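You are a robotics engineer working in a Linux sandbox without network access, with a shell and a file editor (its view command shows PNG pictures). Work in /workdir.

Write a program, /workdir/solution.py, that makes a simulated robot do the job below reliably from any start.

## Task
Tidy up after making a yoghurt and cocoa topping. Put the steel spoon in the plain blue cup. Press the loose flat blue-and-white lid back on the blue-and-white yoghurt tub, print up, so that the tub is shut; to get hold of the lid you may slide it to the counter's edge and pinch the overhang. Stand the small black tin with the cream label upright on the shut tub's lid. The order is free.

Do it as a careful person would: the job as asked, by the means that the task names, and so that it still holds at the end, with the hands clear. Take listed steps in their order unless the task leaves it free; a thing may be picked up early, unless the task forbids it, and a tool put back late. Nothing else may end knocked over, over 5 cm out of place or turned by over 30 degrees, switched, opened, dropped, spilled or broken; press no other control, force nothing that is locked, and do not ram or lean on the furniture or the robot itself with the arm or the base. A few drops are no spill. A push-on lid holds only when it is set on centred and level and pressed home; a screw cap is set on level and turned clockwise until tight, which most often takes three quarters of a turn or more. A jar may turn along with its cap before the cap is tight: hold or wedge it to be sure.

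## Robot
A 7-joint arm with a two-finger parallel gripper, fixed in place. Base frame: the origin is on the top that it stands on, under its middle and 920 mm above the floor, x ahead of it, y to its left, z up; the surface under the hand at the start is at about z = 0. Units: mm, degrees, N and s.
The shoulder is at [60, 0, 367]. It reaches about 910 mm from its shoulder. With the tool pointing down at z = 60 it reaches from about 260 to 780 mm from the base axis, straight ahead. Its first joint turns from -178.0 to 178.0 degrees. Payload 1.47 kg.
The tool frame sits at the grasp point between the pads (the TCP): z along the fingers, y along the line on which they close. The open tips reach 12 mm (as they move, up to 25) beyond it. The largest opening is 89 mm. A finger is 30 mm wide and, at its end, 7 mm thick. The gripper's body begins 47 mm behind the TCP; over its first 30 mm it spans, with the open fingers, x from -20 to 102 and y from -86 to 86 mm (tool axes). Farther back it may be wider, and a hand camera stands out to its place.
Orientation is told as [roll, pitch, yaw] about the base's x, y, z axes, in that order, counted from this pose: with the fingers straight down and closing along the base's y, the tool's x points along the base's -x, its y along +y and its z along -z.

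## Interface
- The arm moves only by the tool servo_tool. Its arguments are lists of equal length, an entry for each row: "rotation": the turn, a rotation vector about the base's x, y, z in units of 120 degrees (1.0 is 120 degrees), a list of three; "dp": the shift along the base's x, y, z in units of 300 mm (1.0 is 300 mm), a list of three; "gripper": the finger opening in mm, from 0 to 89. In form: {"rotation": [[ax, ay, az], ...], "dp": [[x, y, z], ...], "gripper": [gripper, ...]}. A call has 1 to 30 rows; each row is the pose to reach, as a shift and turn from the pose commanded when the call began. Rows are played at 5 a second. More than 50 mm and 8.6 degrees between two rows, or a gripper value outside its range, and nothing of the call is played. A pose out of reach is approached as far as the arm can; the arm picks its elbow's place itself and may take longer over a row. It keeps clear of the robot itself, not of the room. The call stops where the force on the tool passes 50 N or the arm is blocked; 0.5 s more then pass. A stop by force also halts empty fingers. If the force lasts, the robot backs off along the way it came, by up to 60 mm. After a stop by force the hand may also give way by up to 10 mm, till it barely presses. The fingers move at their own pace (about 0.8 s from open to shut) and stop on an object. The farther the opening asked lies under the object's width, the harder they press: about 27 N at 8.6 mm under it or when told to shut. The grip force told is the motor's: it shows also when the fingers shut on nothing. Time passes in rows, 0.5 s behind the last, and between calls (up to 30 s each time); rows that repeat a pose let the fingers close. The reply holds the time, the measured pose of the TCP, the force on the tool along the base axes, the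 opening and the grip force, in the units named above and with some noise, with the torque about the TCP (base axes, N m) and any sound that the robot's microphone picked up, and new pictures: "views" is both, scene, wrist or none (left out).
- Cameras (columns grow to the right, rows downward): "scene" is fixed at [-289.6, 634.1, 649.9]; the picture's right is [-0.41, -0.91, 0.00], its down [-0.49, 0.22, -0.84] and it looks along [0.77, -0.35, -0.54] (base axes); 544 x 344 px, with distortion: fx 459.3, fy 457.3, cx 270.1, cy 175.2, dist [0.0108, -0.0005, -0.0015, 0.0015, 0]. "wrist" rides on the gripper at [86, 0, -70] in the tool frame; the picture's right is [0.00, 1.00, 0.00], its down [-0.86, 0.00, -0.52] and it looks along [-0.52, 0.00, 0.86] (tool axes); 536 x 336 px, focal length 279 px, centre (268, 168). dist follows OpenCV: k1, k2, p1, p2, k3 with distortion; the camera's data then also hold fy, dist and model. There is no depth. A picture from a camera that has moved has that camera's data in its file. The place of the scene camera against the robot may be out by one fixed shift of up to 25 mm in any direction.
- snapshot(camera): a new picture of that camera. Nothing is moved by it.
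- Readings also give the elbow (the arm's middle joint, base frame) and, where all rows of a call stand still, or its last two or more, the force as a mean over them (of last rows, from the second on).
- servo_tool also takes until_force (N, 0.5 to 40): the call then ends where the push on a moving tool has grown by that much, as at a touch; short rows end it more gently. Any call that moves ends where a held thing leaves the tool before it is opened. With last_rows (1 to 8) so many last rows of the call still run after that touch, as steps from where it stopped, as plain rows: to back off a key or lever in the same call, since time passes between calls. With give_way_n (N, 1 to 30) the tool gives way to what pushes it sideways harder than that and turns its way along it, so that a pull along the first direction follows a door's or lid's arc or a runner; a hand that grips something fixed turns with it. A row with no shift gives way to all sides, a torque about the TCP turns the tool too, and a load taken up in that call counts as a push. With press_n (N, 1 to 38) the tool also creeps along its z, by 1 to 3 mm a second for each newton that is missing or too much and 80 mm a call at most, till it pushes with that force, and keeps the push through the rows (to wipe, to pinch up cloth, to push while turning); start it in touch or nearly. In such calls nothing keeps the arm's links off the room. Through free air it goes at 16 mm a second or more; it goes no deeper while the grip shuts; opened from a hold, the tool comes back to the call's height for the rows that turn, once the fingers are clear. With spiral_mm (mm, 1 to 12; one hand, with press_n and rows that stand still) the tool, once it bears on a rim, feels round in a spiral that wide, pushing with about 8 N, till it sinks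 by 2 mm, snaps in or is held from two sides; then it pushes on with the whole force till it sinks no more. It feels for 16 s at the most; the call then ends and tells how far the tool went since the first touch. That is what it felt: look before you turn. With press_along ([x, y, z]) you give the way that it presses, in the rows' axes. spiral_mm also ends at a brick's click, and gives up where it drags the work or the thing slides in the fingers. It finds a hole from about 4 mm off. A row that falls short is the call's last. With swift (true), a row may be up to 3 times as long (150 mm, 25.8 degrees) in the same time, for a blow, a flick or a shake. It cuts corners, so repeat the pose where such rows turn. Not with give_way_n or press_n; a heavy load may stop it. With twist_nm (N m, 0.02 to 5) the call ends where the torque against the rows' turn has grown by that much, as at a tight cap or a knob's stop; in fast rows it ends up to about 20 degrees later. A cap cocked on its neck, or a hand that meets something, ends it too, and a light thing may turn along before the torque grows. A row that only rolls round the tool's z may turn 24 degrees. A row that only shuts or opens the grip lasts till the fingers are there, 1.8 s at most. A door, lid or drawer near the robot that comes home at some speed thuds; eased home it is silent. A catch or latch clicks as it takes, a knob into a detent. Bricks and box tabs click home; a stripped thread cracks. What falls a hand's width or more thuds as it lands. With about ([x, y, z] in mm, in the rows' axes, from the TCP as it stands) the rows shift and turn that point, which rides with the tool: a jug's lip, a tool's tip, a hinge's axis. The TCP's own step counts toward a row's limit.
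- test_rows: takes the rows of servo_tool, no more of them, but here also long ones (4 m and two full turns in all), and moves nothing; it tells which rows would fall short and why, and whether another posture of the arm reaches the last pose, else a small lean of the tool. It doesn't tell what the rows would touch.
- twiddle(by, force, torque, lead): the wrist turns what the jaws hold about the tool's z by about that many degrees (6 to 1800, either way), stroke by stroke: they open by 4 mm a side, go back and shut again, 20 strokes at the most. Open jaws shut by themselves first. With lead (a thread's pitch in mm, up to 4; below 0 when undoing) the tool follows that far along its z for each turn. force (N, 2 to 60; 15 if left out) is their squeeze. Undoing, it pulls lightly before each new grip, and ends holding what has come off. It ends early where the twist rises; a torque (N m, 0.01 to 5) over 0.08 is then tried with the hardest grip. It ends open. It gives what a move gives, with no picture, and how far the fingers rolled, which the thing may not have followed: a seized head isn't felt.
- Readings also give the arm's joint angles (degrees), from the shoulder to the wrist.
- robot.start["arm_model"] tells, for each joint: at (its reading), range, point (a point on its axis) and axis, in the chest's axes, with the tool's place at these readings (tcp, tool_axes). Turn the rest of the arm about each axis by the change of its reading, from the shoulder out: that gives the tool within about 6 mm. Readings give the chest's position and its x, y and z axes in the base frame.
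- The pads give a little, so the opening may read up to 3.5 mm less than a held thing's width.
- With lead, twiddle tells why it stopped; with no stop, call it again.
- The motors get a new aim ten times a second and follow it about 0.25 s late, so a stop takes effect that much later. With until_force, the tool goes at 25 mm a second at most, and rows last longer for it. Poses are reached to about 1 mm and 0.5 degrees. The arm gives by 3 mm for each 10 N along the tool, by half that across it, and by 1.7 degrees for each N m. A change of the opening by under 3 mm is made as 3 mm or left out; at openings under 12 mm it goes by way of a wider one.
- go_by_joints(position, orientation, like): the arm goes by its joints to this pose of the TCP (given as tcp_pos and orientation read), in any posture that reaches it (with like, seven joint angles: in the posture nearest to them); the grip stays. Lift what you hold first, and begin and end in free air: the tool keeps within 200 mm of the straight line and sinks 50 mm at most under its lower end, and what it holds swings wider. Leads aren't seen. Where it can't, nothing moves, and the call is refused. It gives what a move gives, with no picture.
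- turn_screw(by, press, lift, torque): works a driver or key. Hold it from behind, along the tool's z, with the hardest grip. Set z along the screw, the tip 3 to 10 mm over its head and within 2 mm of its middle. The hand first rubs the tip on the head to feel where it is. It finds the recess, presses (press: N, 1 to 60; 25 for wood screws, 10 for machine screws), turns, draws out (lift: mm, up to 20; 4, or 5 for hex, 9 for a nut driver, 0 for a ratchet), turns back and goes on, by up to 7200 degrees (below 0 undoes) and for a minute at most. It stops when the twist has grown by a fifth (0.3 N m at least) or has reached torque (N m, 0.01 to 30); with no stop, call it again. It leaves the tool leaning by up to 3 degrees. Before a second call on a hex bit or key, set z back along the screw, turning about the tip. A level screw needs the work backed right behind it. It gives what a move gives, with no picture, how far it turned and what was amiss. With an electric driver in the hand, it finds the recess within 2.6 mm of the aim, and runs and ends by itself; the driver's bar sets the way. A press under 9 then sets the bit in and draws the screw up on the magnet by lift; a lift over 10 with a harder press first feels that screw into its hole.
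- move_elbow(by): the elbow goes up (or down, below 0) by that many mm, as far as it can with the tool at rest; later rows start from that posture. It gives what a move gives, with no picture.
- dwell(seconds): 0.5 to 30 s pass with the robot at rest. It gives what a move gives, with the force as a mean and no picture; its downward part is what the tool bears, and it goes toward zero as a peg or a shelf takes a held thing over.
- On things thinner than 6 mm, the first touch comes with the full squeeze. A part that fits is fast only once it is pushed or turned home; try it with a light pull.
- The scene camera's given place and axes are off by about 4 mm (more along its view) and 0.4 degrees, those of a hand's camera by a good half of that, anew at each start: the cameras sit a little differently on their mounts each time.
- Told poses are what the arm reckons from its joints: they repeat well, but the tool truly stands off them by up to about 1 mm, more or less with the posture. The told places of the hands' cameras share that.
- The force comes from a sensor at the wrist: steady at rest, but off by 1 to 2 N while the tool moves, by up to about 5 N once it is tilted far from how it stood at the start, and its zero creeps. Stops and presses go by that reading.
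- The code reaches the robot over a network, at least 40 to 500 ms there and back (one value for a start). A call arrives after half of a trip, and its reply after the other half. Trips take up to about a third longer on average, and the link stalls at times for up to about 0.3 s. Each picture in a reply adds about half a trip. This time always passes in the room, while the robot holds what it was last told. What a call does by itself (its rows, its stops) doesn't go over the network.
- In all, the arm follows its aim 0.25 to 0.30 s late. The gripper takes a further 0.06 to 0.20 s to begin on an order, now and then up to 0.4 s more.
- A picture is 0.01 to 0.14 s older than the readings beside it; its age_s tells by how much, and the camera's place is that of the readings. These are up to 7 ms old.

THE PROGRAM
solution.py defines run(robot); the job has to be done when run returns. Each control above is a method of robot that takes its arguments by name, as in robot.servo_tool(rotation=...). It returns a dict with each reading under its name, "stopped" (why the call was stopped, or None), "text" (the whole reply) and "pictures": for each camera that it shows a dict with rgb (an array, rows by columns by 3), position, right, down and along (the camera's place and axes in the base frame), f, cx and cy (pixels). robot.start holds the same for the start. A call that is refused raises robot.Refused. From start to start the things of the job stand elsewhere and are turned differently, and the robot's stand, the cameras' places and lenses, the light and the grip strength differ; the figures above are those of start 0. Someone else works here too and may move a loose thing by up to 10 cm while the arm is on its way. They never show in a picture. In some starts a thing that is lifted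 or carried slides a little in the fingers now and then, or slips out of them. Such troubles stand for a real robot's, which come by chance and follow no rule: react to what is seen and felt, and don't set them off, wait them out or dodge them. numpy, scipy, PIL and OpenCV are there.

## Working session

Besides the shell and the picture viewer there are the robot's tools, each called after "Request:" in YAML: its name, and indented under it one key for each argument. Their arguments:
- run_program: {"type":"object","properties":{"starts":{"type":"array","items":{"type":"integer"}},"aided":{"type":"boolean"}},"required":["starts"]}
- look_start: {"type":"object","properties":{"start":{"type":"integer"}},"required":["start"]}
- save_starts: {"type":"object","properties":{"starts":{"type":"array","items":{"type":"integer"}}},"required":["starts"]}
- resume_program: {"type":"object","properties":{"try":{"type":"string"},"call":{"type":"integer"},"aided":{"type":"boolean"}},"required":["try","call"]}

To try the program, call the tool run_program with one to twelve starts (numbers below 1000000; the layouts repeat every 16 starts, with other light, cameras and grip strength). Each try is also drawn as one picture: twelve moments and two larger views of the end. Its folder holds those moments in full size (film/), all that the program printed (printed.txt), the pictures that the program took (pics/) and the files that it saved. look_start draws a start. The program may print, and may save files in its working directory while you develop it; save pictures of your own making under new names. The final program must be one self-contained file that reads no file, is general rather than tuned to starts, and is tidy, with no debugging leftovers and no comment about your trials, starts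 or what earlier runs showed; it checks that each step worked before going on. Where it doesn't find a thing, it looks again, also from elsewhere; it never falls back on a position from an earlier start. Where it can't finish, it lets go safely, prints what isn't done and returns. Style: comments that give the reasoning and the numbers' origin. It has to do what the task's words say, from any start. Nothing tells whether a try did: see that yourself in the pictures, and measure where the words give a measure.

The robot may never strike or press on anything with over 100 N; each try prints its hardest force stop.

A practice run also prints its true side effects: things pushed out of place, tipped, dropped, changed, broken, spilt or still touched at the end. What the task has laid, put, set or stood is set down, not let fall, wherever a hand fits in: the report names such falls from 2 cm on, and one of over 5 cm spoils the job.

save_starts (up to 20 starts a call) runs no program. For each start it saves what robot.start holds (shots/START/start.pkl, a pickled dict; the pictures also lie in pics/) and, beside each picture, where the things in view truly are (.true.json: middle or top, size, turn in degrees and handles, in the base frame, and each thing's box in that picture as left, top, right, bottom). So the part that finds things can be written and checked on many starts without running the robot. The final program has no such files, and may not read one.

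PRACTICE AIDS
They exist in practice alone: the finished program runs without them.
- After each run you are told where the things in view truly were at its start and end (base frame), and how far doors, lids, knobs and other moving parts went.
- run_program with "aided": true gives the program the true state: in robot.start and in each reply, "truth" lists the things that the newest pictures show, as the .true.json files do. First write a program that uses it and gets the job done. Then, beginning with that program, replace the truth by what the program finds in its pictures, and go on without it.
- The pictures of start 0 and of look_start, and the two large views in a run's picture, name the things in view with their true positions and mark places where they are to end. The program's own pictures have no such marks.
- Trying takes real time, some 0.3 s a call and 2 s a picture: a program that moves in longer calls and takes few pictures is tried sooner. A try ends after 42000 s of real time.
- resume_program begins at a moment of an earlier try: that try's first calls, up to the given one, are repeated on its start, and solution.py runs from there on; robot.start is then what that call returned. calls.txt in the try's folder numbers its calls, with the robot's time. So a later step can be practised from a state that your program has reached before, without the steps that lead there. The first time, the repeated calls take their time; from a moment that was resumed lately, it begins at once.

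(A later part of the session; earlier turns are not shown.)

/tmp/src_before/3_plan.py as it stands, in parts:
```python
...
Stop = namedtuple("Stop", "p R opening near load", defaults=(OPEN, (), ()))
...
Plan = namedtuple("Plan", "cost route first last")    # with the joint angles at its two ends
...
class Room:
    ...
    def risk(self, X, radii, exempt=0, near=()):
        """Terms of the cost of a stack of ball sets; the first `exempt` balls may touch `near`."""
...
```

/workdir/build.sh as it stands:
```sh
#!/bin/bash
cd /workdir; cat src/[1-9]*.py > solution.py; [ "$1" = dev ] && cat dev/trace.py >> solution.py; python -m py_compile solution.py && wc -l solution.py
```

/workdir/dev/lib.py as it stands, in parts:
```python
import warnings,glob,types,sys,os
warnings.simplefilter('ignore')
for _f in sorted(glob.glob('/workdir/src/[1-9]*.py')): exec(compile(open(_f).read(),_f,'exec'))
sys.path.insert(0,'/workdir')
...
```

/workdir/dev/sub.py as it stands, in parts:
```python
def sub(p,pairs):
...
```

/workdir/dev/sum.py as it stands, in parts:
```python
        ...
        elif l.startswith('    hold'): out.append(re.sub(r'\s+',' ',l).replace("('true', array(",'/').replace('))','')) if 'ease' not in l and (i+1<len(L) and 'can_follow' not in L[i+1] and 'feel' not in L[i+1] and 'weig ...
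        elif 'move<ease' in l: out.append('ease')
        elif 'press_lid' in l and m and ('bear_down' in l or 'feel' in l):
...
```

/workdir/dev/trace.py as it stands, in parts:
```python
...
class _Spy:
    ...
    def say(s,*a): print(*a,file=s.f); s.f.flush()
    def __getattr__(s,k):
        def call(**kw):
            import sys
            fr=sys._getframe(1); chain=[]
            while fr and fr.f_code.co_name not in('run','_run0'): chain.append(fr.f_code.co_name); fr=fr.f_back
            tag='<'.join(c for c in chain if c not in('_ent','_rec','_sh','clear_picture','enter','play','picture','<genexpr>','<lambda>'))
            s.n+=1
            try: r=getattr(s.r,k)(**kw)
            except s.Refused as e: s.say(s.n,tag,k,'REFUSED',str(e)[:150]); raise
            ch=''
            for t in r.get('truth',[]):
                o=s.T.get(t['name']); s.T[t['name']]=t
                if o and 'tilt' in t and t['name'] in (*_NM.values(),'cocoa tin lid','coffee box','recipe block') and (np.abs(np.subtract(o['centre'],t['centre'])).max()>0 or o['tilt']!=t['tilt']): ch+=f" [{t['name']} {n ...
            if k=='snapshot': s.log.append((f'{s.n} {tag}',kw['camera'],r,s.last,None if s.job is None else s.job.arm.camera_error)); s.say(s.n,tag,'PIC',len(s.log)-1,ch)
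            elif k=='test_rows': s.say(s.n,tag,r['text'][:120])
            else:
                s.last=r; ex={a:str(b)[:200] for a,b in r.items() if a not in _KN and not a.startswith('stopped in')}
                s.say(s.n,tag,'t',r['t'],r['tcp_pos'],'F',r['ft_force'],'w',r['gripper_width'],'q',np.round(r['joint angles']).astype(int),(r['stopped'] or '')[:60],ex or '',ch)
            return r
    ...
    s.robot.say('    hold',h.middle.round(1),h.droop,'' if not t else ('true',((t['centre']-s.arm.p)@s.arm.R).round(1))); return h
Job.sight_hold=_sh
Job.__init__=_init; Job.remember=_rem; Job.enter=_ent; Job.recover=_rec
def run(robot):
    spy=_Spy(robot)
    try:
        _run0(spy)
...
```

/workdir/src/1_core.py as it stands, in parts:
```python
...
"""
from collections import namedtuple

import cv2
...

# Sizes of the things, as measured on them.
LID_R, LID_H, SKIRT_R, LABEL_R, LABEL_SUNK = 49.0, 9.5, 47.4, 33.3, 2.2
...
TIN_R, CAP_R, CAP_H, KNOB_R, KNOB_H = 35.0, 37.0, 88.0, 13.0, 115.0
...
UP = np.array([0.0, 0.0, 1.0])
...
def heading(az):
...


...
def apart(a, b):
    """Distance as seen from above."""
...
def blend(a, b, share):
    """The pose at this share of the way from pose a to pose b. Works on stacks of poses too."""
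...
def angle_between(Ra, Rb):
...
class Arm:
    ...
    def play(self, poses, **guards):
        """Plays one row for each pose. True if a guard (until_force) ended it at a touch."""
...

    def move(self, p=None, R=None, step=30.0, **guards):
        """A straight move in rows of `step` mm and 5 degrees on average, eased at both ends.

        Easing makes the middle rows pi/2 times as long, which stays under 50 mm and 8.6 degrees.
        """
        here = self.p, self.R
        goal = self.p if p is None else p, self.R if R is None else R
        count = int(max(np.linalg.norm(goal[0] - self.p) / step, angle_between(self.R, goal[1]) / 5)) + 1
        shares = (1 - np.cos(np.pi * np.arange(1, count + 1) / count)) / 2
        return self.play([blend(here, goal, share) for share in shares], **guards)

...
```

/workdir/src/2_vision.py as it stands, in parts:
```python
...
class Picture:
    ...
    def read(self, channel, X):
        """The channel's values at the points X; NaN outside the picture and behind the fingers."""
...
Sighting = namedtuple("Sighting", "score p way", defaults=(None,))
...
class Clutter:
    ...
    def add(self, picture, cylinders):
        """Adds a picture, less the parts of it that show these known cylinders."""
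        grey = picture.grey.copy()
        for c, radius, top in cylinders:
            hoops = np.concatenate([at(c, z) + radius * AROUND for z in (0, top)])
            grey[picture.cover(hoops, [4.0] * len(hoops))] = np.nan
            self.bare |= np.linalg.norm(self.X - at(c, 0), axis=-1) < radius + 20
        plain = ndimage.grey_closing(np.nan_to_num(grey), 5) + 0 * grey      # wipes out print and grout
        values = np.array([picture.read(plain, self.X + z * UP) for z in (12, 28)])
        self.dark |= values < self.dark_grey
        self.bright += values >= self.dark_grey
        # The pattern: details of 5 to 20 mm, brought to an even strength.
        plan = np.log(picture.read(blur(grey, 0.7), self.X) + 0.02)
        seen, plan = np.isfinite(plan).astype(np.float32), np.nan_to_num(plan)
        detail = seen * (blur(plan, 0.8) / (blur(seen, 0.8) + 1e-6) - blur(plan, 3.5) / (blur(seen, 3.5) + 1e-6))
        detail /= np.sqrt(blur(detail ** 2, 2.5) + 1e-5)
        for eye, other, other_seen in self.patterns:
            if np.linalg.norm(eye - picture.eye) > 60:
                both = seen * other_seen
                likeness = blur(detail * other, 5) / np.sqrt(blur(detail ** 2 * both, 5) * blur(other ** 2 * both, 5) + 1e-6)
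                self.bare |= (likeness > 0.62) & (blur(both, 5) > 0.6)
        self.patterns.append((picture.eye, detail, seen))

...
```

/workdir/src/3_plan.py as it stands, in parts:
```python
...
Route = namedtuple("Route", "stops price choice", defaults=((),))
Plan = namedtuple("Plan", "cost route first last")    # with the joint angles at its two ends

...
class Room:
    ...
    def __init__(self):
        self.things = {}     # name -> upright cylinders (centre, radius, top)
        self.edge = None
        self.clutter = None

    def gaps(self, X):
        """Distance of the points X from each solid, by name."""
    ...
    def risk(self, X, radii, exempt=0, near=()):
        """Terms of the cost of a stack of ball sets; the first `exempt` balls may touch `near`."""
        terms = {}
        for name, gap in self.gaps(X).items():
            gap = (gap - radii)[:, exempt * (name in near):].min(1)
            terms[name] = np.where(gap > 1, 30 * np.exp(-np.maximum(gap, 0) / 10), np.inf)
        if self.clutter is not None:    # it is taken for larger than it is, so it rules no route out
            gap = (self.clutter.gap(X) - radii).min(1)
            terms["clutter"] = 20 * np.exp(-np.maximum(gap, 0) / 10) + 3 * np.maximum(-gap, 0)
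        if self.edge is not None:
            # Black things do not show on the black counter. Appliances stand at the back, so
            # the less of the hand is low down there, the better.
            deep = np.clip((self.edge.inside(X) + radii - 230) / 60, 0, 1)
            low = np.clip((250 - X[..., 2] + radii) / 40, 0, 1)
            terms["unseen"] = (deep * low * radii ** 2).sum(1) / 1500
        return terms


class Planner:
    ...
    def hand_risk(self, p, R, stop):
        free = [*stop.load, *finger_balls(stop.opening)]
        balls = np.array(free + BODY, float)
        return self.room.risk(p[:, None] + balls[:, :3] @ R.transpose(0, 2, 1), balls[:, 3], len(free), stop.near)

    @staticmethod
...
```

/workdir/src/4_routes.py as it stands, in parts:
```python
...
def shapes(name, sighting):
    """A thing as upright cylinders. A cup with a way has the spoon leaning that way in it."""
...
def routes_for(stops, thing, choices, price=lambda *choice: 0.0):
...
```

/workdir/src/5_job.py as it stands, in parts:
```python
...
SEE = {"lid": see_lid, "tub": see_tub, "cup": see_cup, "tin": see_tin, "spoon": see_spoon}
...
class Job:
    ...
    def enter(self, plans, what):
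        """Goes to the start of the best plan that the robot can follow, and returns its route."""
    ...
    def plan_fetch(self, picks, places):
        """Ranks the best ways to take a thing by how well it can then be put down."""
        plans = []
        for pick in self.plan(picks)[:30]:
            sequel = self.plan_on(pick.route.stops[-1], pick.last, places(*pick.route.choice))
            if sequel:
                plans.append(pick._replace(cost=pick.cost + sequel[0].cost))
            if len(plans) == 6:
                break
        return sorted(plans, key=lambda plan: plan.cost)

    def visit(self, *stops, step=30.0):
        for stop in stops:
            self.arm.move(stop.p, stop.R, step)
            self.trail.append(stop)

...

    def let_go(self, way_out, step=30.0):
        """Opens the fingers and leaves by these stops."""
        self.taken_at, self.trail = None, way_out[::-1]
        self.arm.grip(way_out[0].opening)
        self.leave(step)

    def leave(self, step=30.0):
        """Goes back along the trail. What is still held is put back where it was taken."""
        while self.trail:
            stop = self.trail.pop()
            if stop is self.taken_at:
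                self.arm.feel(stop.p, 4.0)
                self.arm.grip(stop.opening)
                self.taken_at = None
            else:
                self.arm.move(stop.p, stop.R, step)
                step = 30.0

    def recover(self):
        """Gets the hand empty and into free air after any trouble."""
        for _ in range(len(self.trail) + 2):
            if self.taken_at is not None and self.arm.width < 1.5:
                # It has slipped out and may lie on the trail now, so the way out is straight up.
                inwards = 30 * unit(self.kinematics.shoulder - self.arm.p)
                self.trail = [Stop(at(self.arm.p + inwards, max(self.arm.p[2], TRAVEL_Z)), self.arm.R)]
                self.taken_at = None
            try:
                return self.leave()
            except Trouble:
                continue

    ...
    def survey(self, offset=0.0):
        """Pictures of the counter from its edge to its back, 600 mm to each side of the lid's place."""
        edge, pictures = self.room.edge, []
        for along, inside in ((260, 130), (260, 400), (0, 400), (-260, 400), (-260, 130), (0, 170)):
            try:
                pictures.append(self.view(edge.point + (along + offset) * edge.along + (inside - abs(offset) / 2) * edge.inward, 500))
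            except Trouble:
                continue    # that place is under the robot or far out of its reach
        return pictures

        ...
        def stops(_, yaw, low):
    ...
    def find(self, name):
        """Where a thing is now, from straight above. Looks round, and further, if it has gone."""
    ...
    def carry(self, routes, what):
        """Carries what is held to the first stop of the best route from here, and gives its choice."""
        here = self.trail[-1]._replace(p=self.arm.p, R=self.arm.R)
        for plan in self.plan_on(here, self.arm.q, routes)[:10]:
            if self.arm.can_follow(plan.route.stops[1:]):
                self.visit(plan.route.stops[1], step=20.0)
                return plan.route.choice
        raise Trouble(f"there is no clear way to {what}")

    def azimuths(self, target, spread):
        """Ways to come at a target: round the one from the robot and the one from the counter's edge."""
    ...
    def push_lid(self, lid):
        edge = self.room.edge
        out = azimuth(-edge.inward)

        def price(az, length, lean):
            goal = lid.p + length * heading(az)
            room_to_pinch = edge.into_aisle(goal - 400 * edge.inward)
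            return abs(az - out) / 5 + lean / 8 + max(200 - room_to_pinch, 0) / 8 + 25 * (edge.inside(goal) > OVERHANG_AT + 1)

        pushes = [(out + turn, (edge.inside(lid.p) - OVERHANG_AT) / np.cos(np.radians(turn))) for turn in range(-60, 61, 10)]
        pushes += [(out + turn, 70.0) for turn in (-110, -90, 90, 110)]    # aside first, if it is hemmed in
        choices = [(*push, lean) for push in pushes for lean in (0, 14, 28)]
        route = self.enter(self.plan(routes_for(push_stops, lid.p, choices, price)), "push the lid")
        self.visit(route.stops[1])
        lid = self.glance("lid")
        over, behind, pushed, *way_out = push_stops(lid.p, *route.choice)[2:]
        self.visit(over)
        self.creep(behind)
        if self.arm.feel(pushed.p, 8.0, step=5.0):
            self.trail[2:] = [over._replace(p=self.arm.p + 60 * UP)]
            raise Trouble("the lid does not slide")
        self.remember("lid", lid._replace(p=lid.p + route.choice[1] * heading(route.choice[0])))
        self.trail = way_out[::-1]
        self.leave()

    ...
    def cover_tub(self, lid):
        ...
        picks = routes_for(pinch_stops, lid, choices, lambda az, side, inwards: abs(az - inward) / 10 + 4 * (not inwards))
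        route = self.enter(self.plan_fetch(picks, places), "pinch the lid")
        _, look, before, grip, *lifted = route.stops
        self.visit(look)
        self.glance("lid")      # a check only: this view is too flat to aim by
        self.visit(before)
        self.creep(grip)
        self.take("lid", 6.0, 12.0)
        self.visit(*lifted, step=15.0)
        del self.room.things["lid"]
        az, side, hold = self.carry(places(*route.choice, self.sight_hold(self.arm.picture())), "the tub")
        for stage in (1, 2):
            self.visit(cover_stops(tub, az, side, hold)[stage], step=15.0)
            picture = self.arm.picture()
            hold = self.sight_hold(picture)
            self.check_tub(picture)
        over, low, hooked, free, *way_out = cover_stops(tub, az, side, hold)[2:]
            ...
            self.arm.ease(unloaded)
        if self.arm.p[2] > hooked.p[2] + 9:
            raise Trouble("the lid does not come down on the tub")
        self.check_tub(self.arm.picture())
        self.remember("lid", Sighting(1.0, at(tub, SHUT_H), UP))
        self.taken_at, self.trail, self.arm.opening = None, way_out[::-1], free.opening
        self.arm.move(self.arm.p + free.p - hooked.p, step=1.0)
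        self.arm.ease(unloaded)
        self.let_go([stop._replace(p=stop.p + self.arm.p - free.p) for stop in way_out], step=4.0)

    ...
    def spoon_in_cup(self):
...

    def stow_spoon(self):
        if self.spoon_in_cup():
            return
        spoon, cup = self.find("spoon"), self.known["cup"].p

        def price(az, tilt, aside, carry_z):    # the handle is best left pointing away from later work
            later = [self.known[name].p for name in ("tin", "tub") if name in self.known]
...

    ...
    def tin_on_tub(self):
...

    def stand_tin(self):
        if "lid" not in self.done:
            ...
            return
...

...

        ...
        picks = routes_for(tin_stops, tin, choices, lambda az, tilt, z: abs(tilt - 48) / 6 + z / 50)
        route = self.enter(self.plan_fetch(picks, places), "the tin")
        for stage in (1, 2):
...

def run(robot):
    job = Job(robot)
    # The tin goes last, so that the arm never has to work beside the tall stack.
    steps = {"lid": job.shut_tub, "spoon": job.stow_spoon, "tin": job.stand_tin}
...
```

View /tmp/a.png

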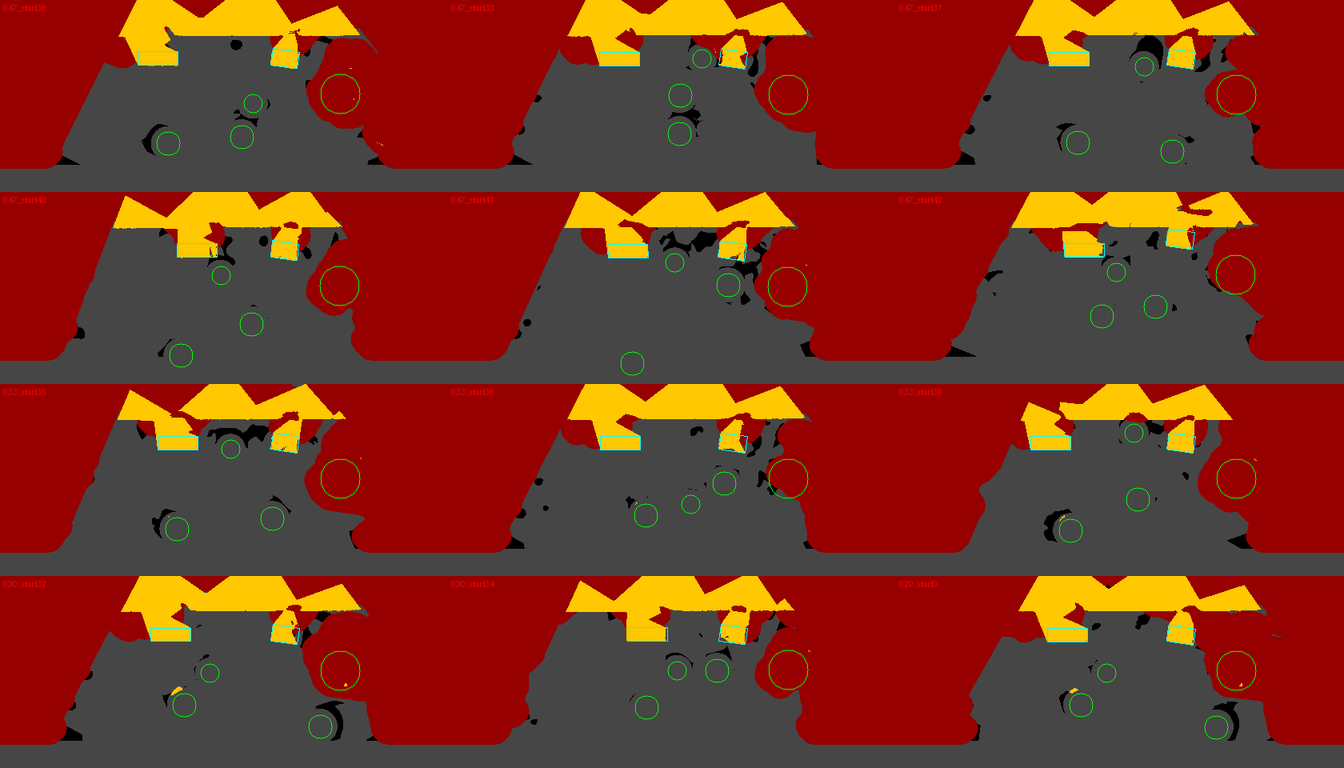

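```bash
cd /workdir; python - <<'EOF'
exec(open('dev/sub.py').read())
sub('src/1_core.py',[
("from collections import namedtuple\n","import warnings\nfrom collections import namedtuple\n"),
("# Sizes of the things","warnings.simplefilter(\"ignore\", RuntimeWarning)     # NaN stands for \"not in view\" throughout\n\n# Sizes of the things"),
("def move(self, p=None, R=None, step=30.0, **guards):","def move(self, p, R=None, step=18.0):"),
("goal = self.p if p is None else p, self.R if R is None else R","goal = p, self.R if R is None else R"),
("        return self.play([blend(here, goal, share) for share in shares], **guards)","        self.play([blend(here, goal, share) for share in shares])"),
])
sub('src/2_vision.py',[("picture.eye) > 60:","picture.eye) > 80:"),("likeness > 0.62","likeness > 0.68")])
sub('src/3_plan.py',[
('Plan = namedtuple("Plan", "cost route first last")    # with the joint angles at its two ends',
 '# A plan has the joint angles at its two ends and, if it fetches a thing, the route that puts it down.\nPlan = namedtuple("Plan", "cost route first last sequel", defaults=(None,))'),
("        self.clutter = None\n","        self.clutter = None\n        self.bumps = []      # poses at which the hand met something unforeseen\n"),
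(("        if self.clutter is not None:    #","        return terms\n"),'''        if self.clutter is not None:    # it is taken for larger than it is, so a slight overlap may pass
            gap = (self.clutter.gap(X) - radii).min(1)
            terms["clutter"] = np.where(gap > -35, 25 * np.exp(-np.maximum(gap, 0) / 14) + 3 * np.maximum(-gap, 0), np.inf)
'''),
('''        return self.room.risk(p[:, None] + balls[:, :3] @ R.transpose(0, 2, 1), balls[:, 3], len(free), stop.near)
''','''        terms = self.room.risk(p[:, None] + balls[:, :3] @ R.transpose(0, 2, 1), balls[:, 3], len(free), stop.near)
        for i, bump in enumerate(self.room.bumps):
            terms[i] = 60.0 * (np.linalg.norm(p - bump.p, axis=1) < 50) * (angle_between(R, bump.R) < 18)
        return terms
'''),
])
sub('src/5_job.py',[
("plans.append(pick._replace(cost=pick.cost + sequel[0].cost))","plans.append(pick._replace(cost=pick.cost + sequel[0].cost, sequel=sequel[0].route))"),
("    def visit(self, *stops, step=30.0):\n        for stop in stops:\n            self.arm.move(stop.p, stop.R, step)","    def visit(self, *stops):\n        for stop in stops:\n            self.arm.move(stop.p, stop.R)"),
("def let_go(self, way_out, step=30.0):","def let_go(self, way_out, step=15.0):"),
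("def leave(self, step=30.0):","def leave(self, step=18.0):"),
("                step = 30.0\n","                step = 18.0\n"),
('''        for _ in range(len(self.trail) + 2):
''','''        if any(word in (self.arm.reply.get("stopped") or "") for word in ("force", "blocked")):
            self.room.bumps.append(Stop(self.arm.p, self.arm.R))
        for _ in range(len(self.trail) + 2):
'''),
("((260, 130), (260, 400), (0, 400), (-260, 400), (-260, 130), (0, 170))","((400, 150), (300, 430), (100, 430), (-100, 430), (-300, 430), (-400, 220), (-150, 150), (130, 150))"),
(('    def stow_spoon(self):','        self.visit(route.stops[1])\n        over, grip'),'''    def spoon_routes(self):
        """The routes that take the spoon, and a function that gives those that put it in the cup."""
        spoon, cup = self.known["spoon"], self.known["cup"].p

        def price(az, tilt, aside, carry_z):    # the handle is best left pointing away from later work
            later = [self.known[name].p for name in ("tin", "tub") if name in self.known and "tin" not in self.done]
            return tilt / 8 + sum(max(220 - apart(cup + 80 * heading(az), place), 0) / 10 for place in later)

        def places(askew, carry_z):
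            choices = [(az, tilt, aside, carry_z) for az in self.azimuths(cup, 120)[::2] for tilt in (55, 63) for aside in (-90, 90)]
            return routes_for(dip_stops, cup, choices, price)

        choices = [(askew, z) for askew in (0, -6, 6) for z in (260, 330)]
        return routes_for(spoon_stops, spoon, choices, lambda askew, z: abs(askew) + z / 50), places

    def stow_spoon(self):
        if self.spoon_in_cup():
            return
        self.find("spoon")
        picks, places = self.spoon_routes()
        route = self.enter(self.plan_fetch(picks, places), "the spoon")
'''),
(('    def stand_tin(self):','        route = self.enter(self.plan_fetch(picks, places), "the tin")'),'''    def tin_routes(self):
        """The routes that take the tin, and a function that gives those that stand it on the lid."""
        tin, lid = self.known["tin"].p, self.known["lid"].p

        def places(az, tilt, carry_z):
            return routes_for(stack_stops, lid, [(way, tilt, carry_z) for way in self.azimuths(lid, 90)])

        choices = [(az, tilt, z) for az in self.azimuths(tin, 70) for tilt in (36, 42, 48, 54, 60, 66) for z in (235, 280)]
        return routes_for(tin_stops, tin, choices, lambda az, tilt, z: abs(tilt - 48) / 6 + z / 50), places

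    def stand_tin(self):
        if "lid" not in self.done or self.tin_on_tub():
            return
        # The held tin will hide the lid, so that is looked at last of all before.
        lid, tin = self.find("lid").p, self.known["tin"].p
        picks, places = self.tin_routes()
'''),
(('\n\ndef run(robot):',None),'''
    # ---- the whole

    def foresee(self, routes, **changes):
        """The best plan for these routes if things had other shapes; one of endless cost if none."""
        things = self.room.things
        self.room.things = {name: parts for name, parts in {**things, **changes}.items() if parts}
        plans = self.plan_fetch(*routes)
        self.room.things = things
        return plans[0] if plans else Plan(np.inf, None, None, None)

    def tin_goes_first(self):
        """The spoon's handle may bar the way to the tin, and the tall stack that to the spoon or cup."""
        if self.done != {"lid"} or len(self.known) < len(SEE):
            return False
        spoon_now, tin_now = self.foresee(self.spoon_routes()), self.foresee(self.tin_routes())
        if spoon_now.route is None:
            return True
        cup = self.known["cup"]._replace(way=heading(spoon_now.sequel.choice[0]))
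        tin_later = self.foresee(self.tin_routes(), cup=shapes("cup", cup), spoon=[])
        spoon_later = self.foresee(self.spoon_routes(), tin=shapes("tin", Sighting(1.0, self.known["lid"].p + KNOB_H * UP)))
        return tin_now.cost + spoon_later.cost + 5 < spoon_now.cost + tin_later.cost

    def look_over(self):
        """A last look at the spoon and the tin: the one may have been upset while the other was seen to."""
        for name, in_place in (("spoon", self.spoon_in_cup), ("tin", self.tin_on_tub)):
            if name in self.done and not in_place():
                self.done.remove(name)

    def attempt(self, step):
        """Runs a step. Besides Trouble, a picture in which nothing can be fitted may end it."""
        try:
            return step()
        except (Trouble, self.robot.Refused, ValueError, LookupError, cv2.error) as trouble:
            print(f"{step.__name__}: {trouble}")
            self.recover()


TASKS = {"lid": "the lid is not pressed on the tub", "spoon": "the spoon is not in the cup", "tin": "the tin is not on the tub"}


def run(robot):
    job = Job(robot)
    for _ in range(6):
        if job.room.clutter is None:
            job.attempt(job.get_bearings)
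        if job.room.clutter is None:
            continue
        steps = [("spoon", job.stow_spoon), ("tin", job.stand_tin)]
        if "lid" not in job.done:
            job.attempt(job.shut_tub)
        for name, step in steps[::-1] if job.attempt(job.tin_goes_first) else steps:
            if name not in job.done:
                job.attempt(step)
        if job.done == set(TASKS):
            job.attempt(job.look_over)
        if job.done == set(TASKS):
            print("All is done.")
            return
    print("Not done:", "; ".join(text for name, text in TASKS.items() if name not in job.done))
'''),
])
s=open('src/5_job.py').read()
for a in (', step=20.0)',', step=15.0)'):
    s='\n'.join(l.replace(a,')') if ('self.visit(' in l or 'self.let_go(' in l) else l for l in s.split('\n'))
open('src/5_job.py','w').write(s)
sub('dev/trace.py',[("Job.sight_hold=_sh","""Job.sight_hold=_sh
_fs0=Job.foresee
def _fs(s,routes,**ch):
    p=_fs0(s,routes,**ch); s.robot.say('    foresee',list(ch),round(float(p.cost),1),p.route and np.round(p.route.choice),p.sequel and np.round(p.sequel.choice)); return p
Job.foresee=_fs"""),("'_sh','clear_picture'","'_sh','attempt'")])
sub('dev/sum.py',[("        elif 'move<ease' in l","        elif l.startswith('    foresee'): out.append('f'+l.split(']')[1].split()[0])\n        elif l.startswith('    plans'): out.append(l.split('[')[0].split()[-1]+':'+(l.split('[(')[1].split(',')[0] if '[(' in l else '-'))\n        elif 'move<ease' in l")])
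EOF
grep -n "step=" src/5_job.py; ./build.sh dev
```

```text
57:    def creep(self, stop, step=3.0):
69:    def let_go(self, way_out, step=15.0):
75:    def leave(self, step=18.0):
282:        if self.arm.feel(pushed.p, 8.0, step=5.0):
335:        self.arm.move(self.arm.p + free.p - hooked.p, step=1.0)
337:        self.let_go([stop._replace(p=stop.p + self.arm.p - free.p) for stop in way_out], step=4.0)
425:        if self.arm.feel(over.p, 3.0, step=5.0):
460:        self.creep(grip, step=5.0)
1600 solution.py
```

Request:
run_program:
  starts: [38,41,43,44,45,46,47]
  aided: true

```text
start 38: the program ran to its end; ended at 353 s after 149 calls; force stops 0; side effects: none; picture: runs/048_start38/film.png
truly, at the start (base frame, mm): cupping spoon middle [318.0, 356.0, 7.0], turned 86.0 degrees; bean cup middle [455.0, 466.0, 43.0], turned -175.0 degrees; dairy tub middle [430.0, 741.0, 55.0], turned 41.0 degrees; cocoa tin middle [580.0, 424.0, 43.0], turned 10.0 degrees; lid middle [330.0, 533.0, 5.0], turned -90.0 degrees; kettle lid middle [616.0, 97.0, 215.0], turned to -0.0 degrees (shut 0.0, open 82.0); kettle middle [625.0, 70.0, 114.0], turned -70.0 degrees; kettle switch middle [542.0, 15.0, 38.0], turned to -0.0 degrees (shut 0.0, open 14.0); cocoa tin lid middle [580.0, 424.0, 100.0], turned 10.0 degrees; kettle base middle [614.0, 100.0, 12.0], turned -70.0 degrees; coffee box middle [750.0, 303.0, 85.0], turned -98.0 degrees
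truly, at the end (base frame, mm): cupping spoon middle [380.0, 333.0, 7.0], turned 61.0 degrees; bean cup middle [455.0, 466.0, 43.0], turned -175.0 degrees; cocoa tin middle [429.0, 741.0, 155.0], turned 3.0 degrees; lid middle [430.0, 741.0, 108.0], turned -71.0 degrees; cocoa tin lid middle [429.0, 741.0, 213.0], turned 3.0 degrees; recipe block middle [750.0, 780.0, 95.0], turned -90.0 degrees
truly, parts that move: kettle lid turns from 0 (shut) to 82 (open) degrees: -0 at the start, -0 to -0 on the way, -0 at the end; kettle switch turns from 0 (shut) to 14 (open) degrees: -0 at the start, -0 to -0 on the way, -0 at the end; bottle fridge door turns from 0 (shut) to 100 (open) degrees: 0 at the start, 0 to 0 on the way, 0 at the end
stow_spoon: the fingers did not close on the spoon
All is done.

start 41: the program ran to its end; ended at 395 s after 161 calls; force stops 0; side effects: none; picture: runs/048_start41/film.png
truly, at the start (base frame, mm): cupping spoon middle [513.0, -1.0, 7.0], turned 3.0 degrees; bean cup middle [690.0, -188.0, 43.0], turned -3.0 degrees; dairy tub middle [738.0, 272.0, 55.0], turned 55.0 degrees; cocoa tin middle [890.0, -107.0, 43.0], turned -44.0 degrees; lid middle [635.0, 168.0, 5.0], turned -135.0 degrees; kettle lid middle [529.0, -342.0, 215.0], turned to -0.0 degrees (shut 0.0, open 82.0)
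truly, at the end (base frame, mm): cupping spoon middle [692.0, -216.0, 71.0], turned 88.0 degrees; bean cup middle [690.0, -188.0, 43.0], turned -3.0 degrees; dairy tub middle [738.0, 272.0, 55.0], turned 55.0 degrees; cocoa tin middle [739.0, 273.0, 155.0], turned -47.0 degrees; lid middle [738.0, 272.0, 108.0], turned -119.0 degrees; cocoa tin lid middle [739.0, 273.0, 213.0], turned -47.0 degrees
truly, parts that move: kettle lid turns from 0 (shut) to 82 (open) degrees: -0 at the start, -0 to -0 on the way, -0 at the end; kettle switch turns from 0 (shut) to 14 (open) degrees: -0 at the start, -0 to -0 on the way, -0 at the end; bottle fridge door turns from 0 (shut) to 100 (open) degrees: 0 at the start, 0 to 0 on the way, 0 at the end
All is done.

start 43: the program ran to its end; ended at 361 s after 158 calls; force stops 0; side effects: none; picture: runs/048_start43/film.png
truly, at the start (base frame, mm): cupping spoon middle [567.0, -30.0, 7.0], turned 0.0 degrees; bean cup middle [814.0, 36.0, 43.0], turned -8.0 degrees; dairy tub middle [355.0, 74.0, 55.0], turned -173.0 degrees; cocoa tin middle [460.0, 217.0, 43.0], turned 22.0 degrees; lid middle [427.0, -70.0, 5.0], turned 0.0 degrees
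truly, at the end (base frame, mm): cupping spoon middle [842.0, 20.0, 73.0], turned 142.0 degrees; bean cup middle [814.0, 36.0, 43.0], turned -8.0 degrees; dairy tub middle [355.0, 74.0, 55.0], turned -174.0 degrees; cocoa tin middle [355.0, 75.0, 155.0], turned 45.0 degrees; lid middle [355.0, 74.0, 108.0], turned 26.0 degrees; cocoa tin lid middle [355.0, 75.0, 213.0], turned 45.0 degrees
truly, parts that move: kettle lid turns from 0 (shut) to 82 (open) degrees: -0 at the start, -0 to -0 on the way, -0 at the end; kettle switch turns from 0 (shut) to 14 (open) degrees: -0 at the start, -0 to -0 on the way, -0 at the end; bottle fridge door turns from 0 (shut) to 100 (open) degrees: 0 at the start, 0 to 0 on the way, 0 at the end
All is done.

start 44: the program ran to its end; ended at 466 s after 187 calls; force stops 0; side effects: none; picture: runs/048_start44/film.png
truly, at the start (base frame, mm): cupping spoon middle [351.0, -428.0, 7.0], turned 90.0 degrees; bean cup middle [499.0, -252.0, 43.0], turned -80.0 degrees; dairy tub middle [190.0, -195.0, 55.0], turned 121.0 degrees; cocoa tin middle [480.0, -2.0, 43.0], turned 103.0 degrees; lid middle [236.0, -334.0, 5.0], turned -45.0 degrees; cocoa tin lid middle [480.0, -2.0, 100.0], turned 103.0 degrees; coffee box middle [695.0, -200.0, 85.0], turned -53.0 degrees; recipe block middle [368.0, 127.0, 95.0], turned -45.0 degrees
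truly, at the end (base frame, mm): cupping spoon middle [512.0, -218.0, 76.0], turned -112.0 degrees; bean cup middle [499.0, -252.0, 43.0], turned -80.0 degrees; dairy tub middle [190.0, -195.0, 55.0], turned 120.0 degrees; cocoa tin middle [189.0, -196.0, 155.0], turned 50.0 degrees; lid middle [190.0, -195.0, 108.0], turned -52.0 degrees; cocoa tin lid middle [189.0, -196.0, 213.0], turned 50.0 degrees
truly, parts that move: kettle lid turns from 0 (shut) to 82 (open) degrees: -0 at the start, -0 to -0 on the way, -0 at the end; kettle switch turns from 0 (shut) to 14 (open) degrees: -0 at the start, -0 to -0 on the way, -0 at the end; bottle fridge door turns from 0 (shut) to 100 (open) degrees: 0 at the start, 0 to 0 on the way, 0 at the end
stow_spoon: stopped in row 20: the arm was blocked (hand on something outside); the commanded pose is now the measured one
All is done.

start 45: the program ran to its end; ended at 373 s after 173 calls; force stops 0; side effects: none; picture: runs/048_start45/film.png
truly, at the start (base frame, mm): cupping spoon middle [370.0, 329.0, 7.0], turned -90.0 degrees; bean cup middle [547.0, 359.0, 43.0], turned -133.0 degrees; dairy tub middle [448.0, 657.0, 55.0], turned 69.0 degrees; cocoa tin middle [747.0, 431.0, 43.0], turned 138.0 degrees; lid middle [330.0, 469.0, 5.0], turned -90.0 degrees; kettle lid middle [616.0, 33.0, 215.0], turned to -0.0 degrees (shut 0.0, open 82.0); kettle middle [625.0, 6.0, 114.0], turned -70.0 degrees; kettle switch middle [542.0, -49.0, 38.0], turned to -0.0 degrees (shut 0.0, open 14.0); kettle base middle [614.0, 36.0, 12.0], turned -70.0 degrees; coffee box middle [750.0, 239.0, 85.0], turned -98.0 degrees
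truly, at the end (base frame, mm): cupping spoon middle [543.0, 390.0, 73.0], turned -82.0 degrees; bean cup middle [547.0, 359.0, 43.0], turned -132.0 degrees; cocoa tin lid middle [449.0, 657.0, 213.0], turned 162.0 degrees; recipe block middle [750.0, 730.0, 95.0], turned -90.0 degrees
truly, parts that move: kettle lid turns from 0 (shut) to 82 (open) degrees: -0 at the start, -0 to -0 on the way, -0 at the end; kettle switch turns from 0 (shut) to 14 (open) degrees: -0 at the start, -0 to -0 on the way, -0 at the end; shop grinder run switch turns from 8 (shut) to -8 (open) degrees: 8 at the start, 8 to 8 on the way, 8 at the end; bottle fridge door turns from 0 (shut) to 100 (open) degrees: 0 at the start, 0 to 0 on the way, 0 at the end
stow_spoon: the fingers did not close on the spoon
All is done.

start 46: the program ran to its end; ended at 356 s after 179 calls; force stops 0; side effects: none; picture: runs/048_start46/film.png
truly, at the start (base frame, mm): cupping spoon middle [611.0, 34.0, 7.0], turned 55.0 degrees; bean cup middle [776.0, 46.0, 43.0], turned 51.0 degrees; dairy tub middle [837.0, 262.0, 55.0], turned 136.0 degrees; cocoa tin middle [728.0, -163.0, 43.0], turned -25.0 degrees; lid middle [696.0, 229.0, 5.0], turned -135.0 degrees
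truly, at the end (base frame, mm): cupping spoon middle [791.0, 19.0, 72.0], turned 116.0 degrees; bean cup middle [776.0, 46.0, 43.0], turned 51.0 degrees; lid middle [837.0, 262.0, 108.0], turned -127.0 degrees; cocoa tin lid middle [837.0, 261.0, 213.0], turned 12.0 degrees
truly, parts that move: kettle lid turns from 0 (shut) to 82 (open) degrees: -0 at the start, -0 to -0 on the way, -0 at the end; kettle switch turns from 0 (shut) to 14 (open) degrees: -0 at the start, -0 to -0 on the way, -0 at the end
stow_spoon: the fingers did not close on the spoon
All is done.

start 47: the program ran to its end; ended at 317 s after 165 calls; force stops 0; side effects: none; picture: runs/048_start47/film.png
truly, at the start (base frame, mm): cupping spoon middle [536.0, 33.0, 7.0], turned 140.0 degrees; bean cup middle [678.0, -122.0, 43.0], turned 30.0 degrees; dairy tub middle [689.0, 77.0, 55.0], turned 145.0 degrees; cocoa tin middle [866.0, -172.0, 43.0], turned 124.0 degrees; lid middle [637.0, 212.0, 5.0], turned -135.0 degrees; kettle lid middle [530.0, -298.0, 215.0], turned to -0.0 degrees (shut 0.0, open 82.0); kettle middle [518.0, -323.0, 114.0], turned -115.0 degrees; kettle switch middle [420.0, -304.0, 38.0], turned to -0.0 degrees (shut 0.0, open 14.0)
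truly, at the end (base frame, mm): cupping spoon middle [666.0, -156.0, 76.0], turned 71.0 degrees; bean cup middle [678.0, -122.0, 43.0], turned 30.0 degrees; lid middle [689.0, 77.0, 108.0], turned -140.0 degrees; cocoa tin lid middle [689.0, 80.0, 213.0], turned 107.0 degrees; kettle lid middle [530.0, -298.0, 215.0], turned to -0.0 degrees (shut 0.0, open 82.0)
truly, parts that move: kettle lid turns from 0 (shut) to 82 (open) degrees: -0 at the start, -0 to -0 on the way, -0 at the end; kettle switch turns from 0 (shut) to 14 (open) degrees: -0 at the start, -0 to -0 on the way, -0 at the end; bottle fridge door turns from 0 (shut) to 100 (open) degrees: 0 at the start, 0 to 0 on the way, 0 at the end
All is done.
```

```bash
cd /workdir; python dev/sum.py 048
```

```text
048_start38 t 352.7 lid:22.6 lid:22.5 lid:13.6 lid:16.3  hold [-0. -0.4 65.7] 0.5 /[-0.4, 0.5, 66.8] lid:5.5 0N@142.4 11N@141.8 18N@140.4* 12N@140.6 6N@140.8 2N@141.0 f53.9 f46.2 f47.1 f53.7 spoon:53.7 
    ! the fingers did not close on the spoon @117
    tin:44.4
048_start41 t 394.4 lid:22.8 lid:23.3 lid:9.4 lid:14.6  hold [-0. -0.4 65.7] 0.5 /[-1. , -0.5, 64.6] lid:3.4 -0N@145.5 1N@142.8 11N@142.3 18N@141.9 26N@140.9* 20N@140.9 13N@141.0 6N@141.0 2N@141.1 f96.7 f33.7 f33.7 f96.7 spoon:79.5 tin:33.4
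048_start43 t 360.5 lid:18.6 lid:20.1 lid:25.5 lid:19.4  hold [ 0. -1.3 65.7] 1.5 /[-0. , 0.4, 67.2] lid:7.0 1N@142.2 12N@141.6 19N@140.4* 11N@140.5 4N@140.7 3N@140.9 f129.3 f39.2 f39.2 f129.3 spoon:77.7 tin:39.6
048_start44 t 465.7 lid:18.7 lid:20.2 lid:18.1 lid:30.4  hold [-0. -0.9 65.7] 1.0 /[ 0.3, 0.8, 66.4] lid:10.9 1N@145.7 3N@145.0 6N@142.6 13N@141.8 19N@140.6* 10N@140.8 4N@141.0 1N@141.1 f39.9 f72.3 f72.3 f39.9 spoon:39.1 
    ! stopped in row 20: the arm was blocked (hand on something outside); t @122
    tin:54.7 spoon:38.0
048_start45 t 372.3 lid:20.5 lid:20.7 lid:19.8 lid:16.4  hold [-0. -0.9 65.7] 1.0 /[-0.4, -0.2, 65.2] lid:3.8 1N@141.9 10N@141.4 18N@141.2 26N@140.9 4N@140.7*B 1N@140.8 f39.4 f39.0 f39.0 f39.4 spoon:39.1 
    ! the fingers did not close on the spoon @117
    tin:37.6 spoon:39.5
048_start46 t 355.6 lid:24.8 lid:25.3 lid:17.1 lid:19.2  hold [-0. -1.3 65.7] 1.5 /[ 0.8, -0.6, 66. ] lid:5.1 2N@142.9 11N@142.2 18N@142.0 25N@141.8 4N@141.4*B 1N@141.5 f39.2 f62.0 f62.0 f39.2 spoon:38.9 
    ! the fingers did not close on the spoon @117
    tin:34.7 spoon:69.1
048_start47 t 316.8 lid:24.7 lid:22.9 lid:12.7 lid:16.2  hold [-2. 1.3 65.7] 1.5 /[ 0.6, 0.6, 65.9] ease lid:3.0 1N@143.5 0N@140.7 10N@140.4 18N@140.0 26N@139.4 31N@138.0* 29N@137.5 20N@137.3 13N@137.0 6N@137.2 3N@137.5 f44.8 f49.3 f49.3 f52.3 spoon:45.3 tin:43.2
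```

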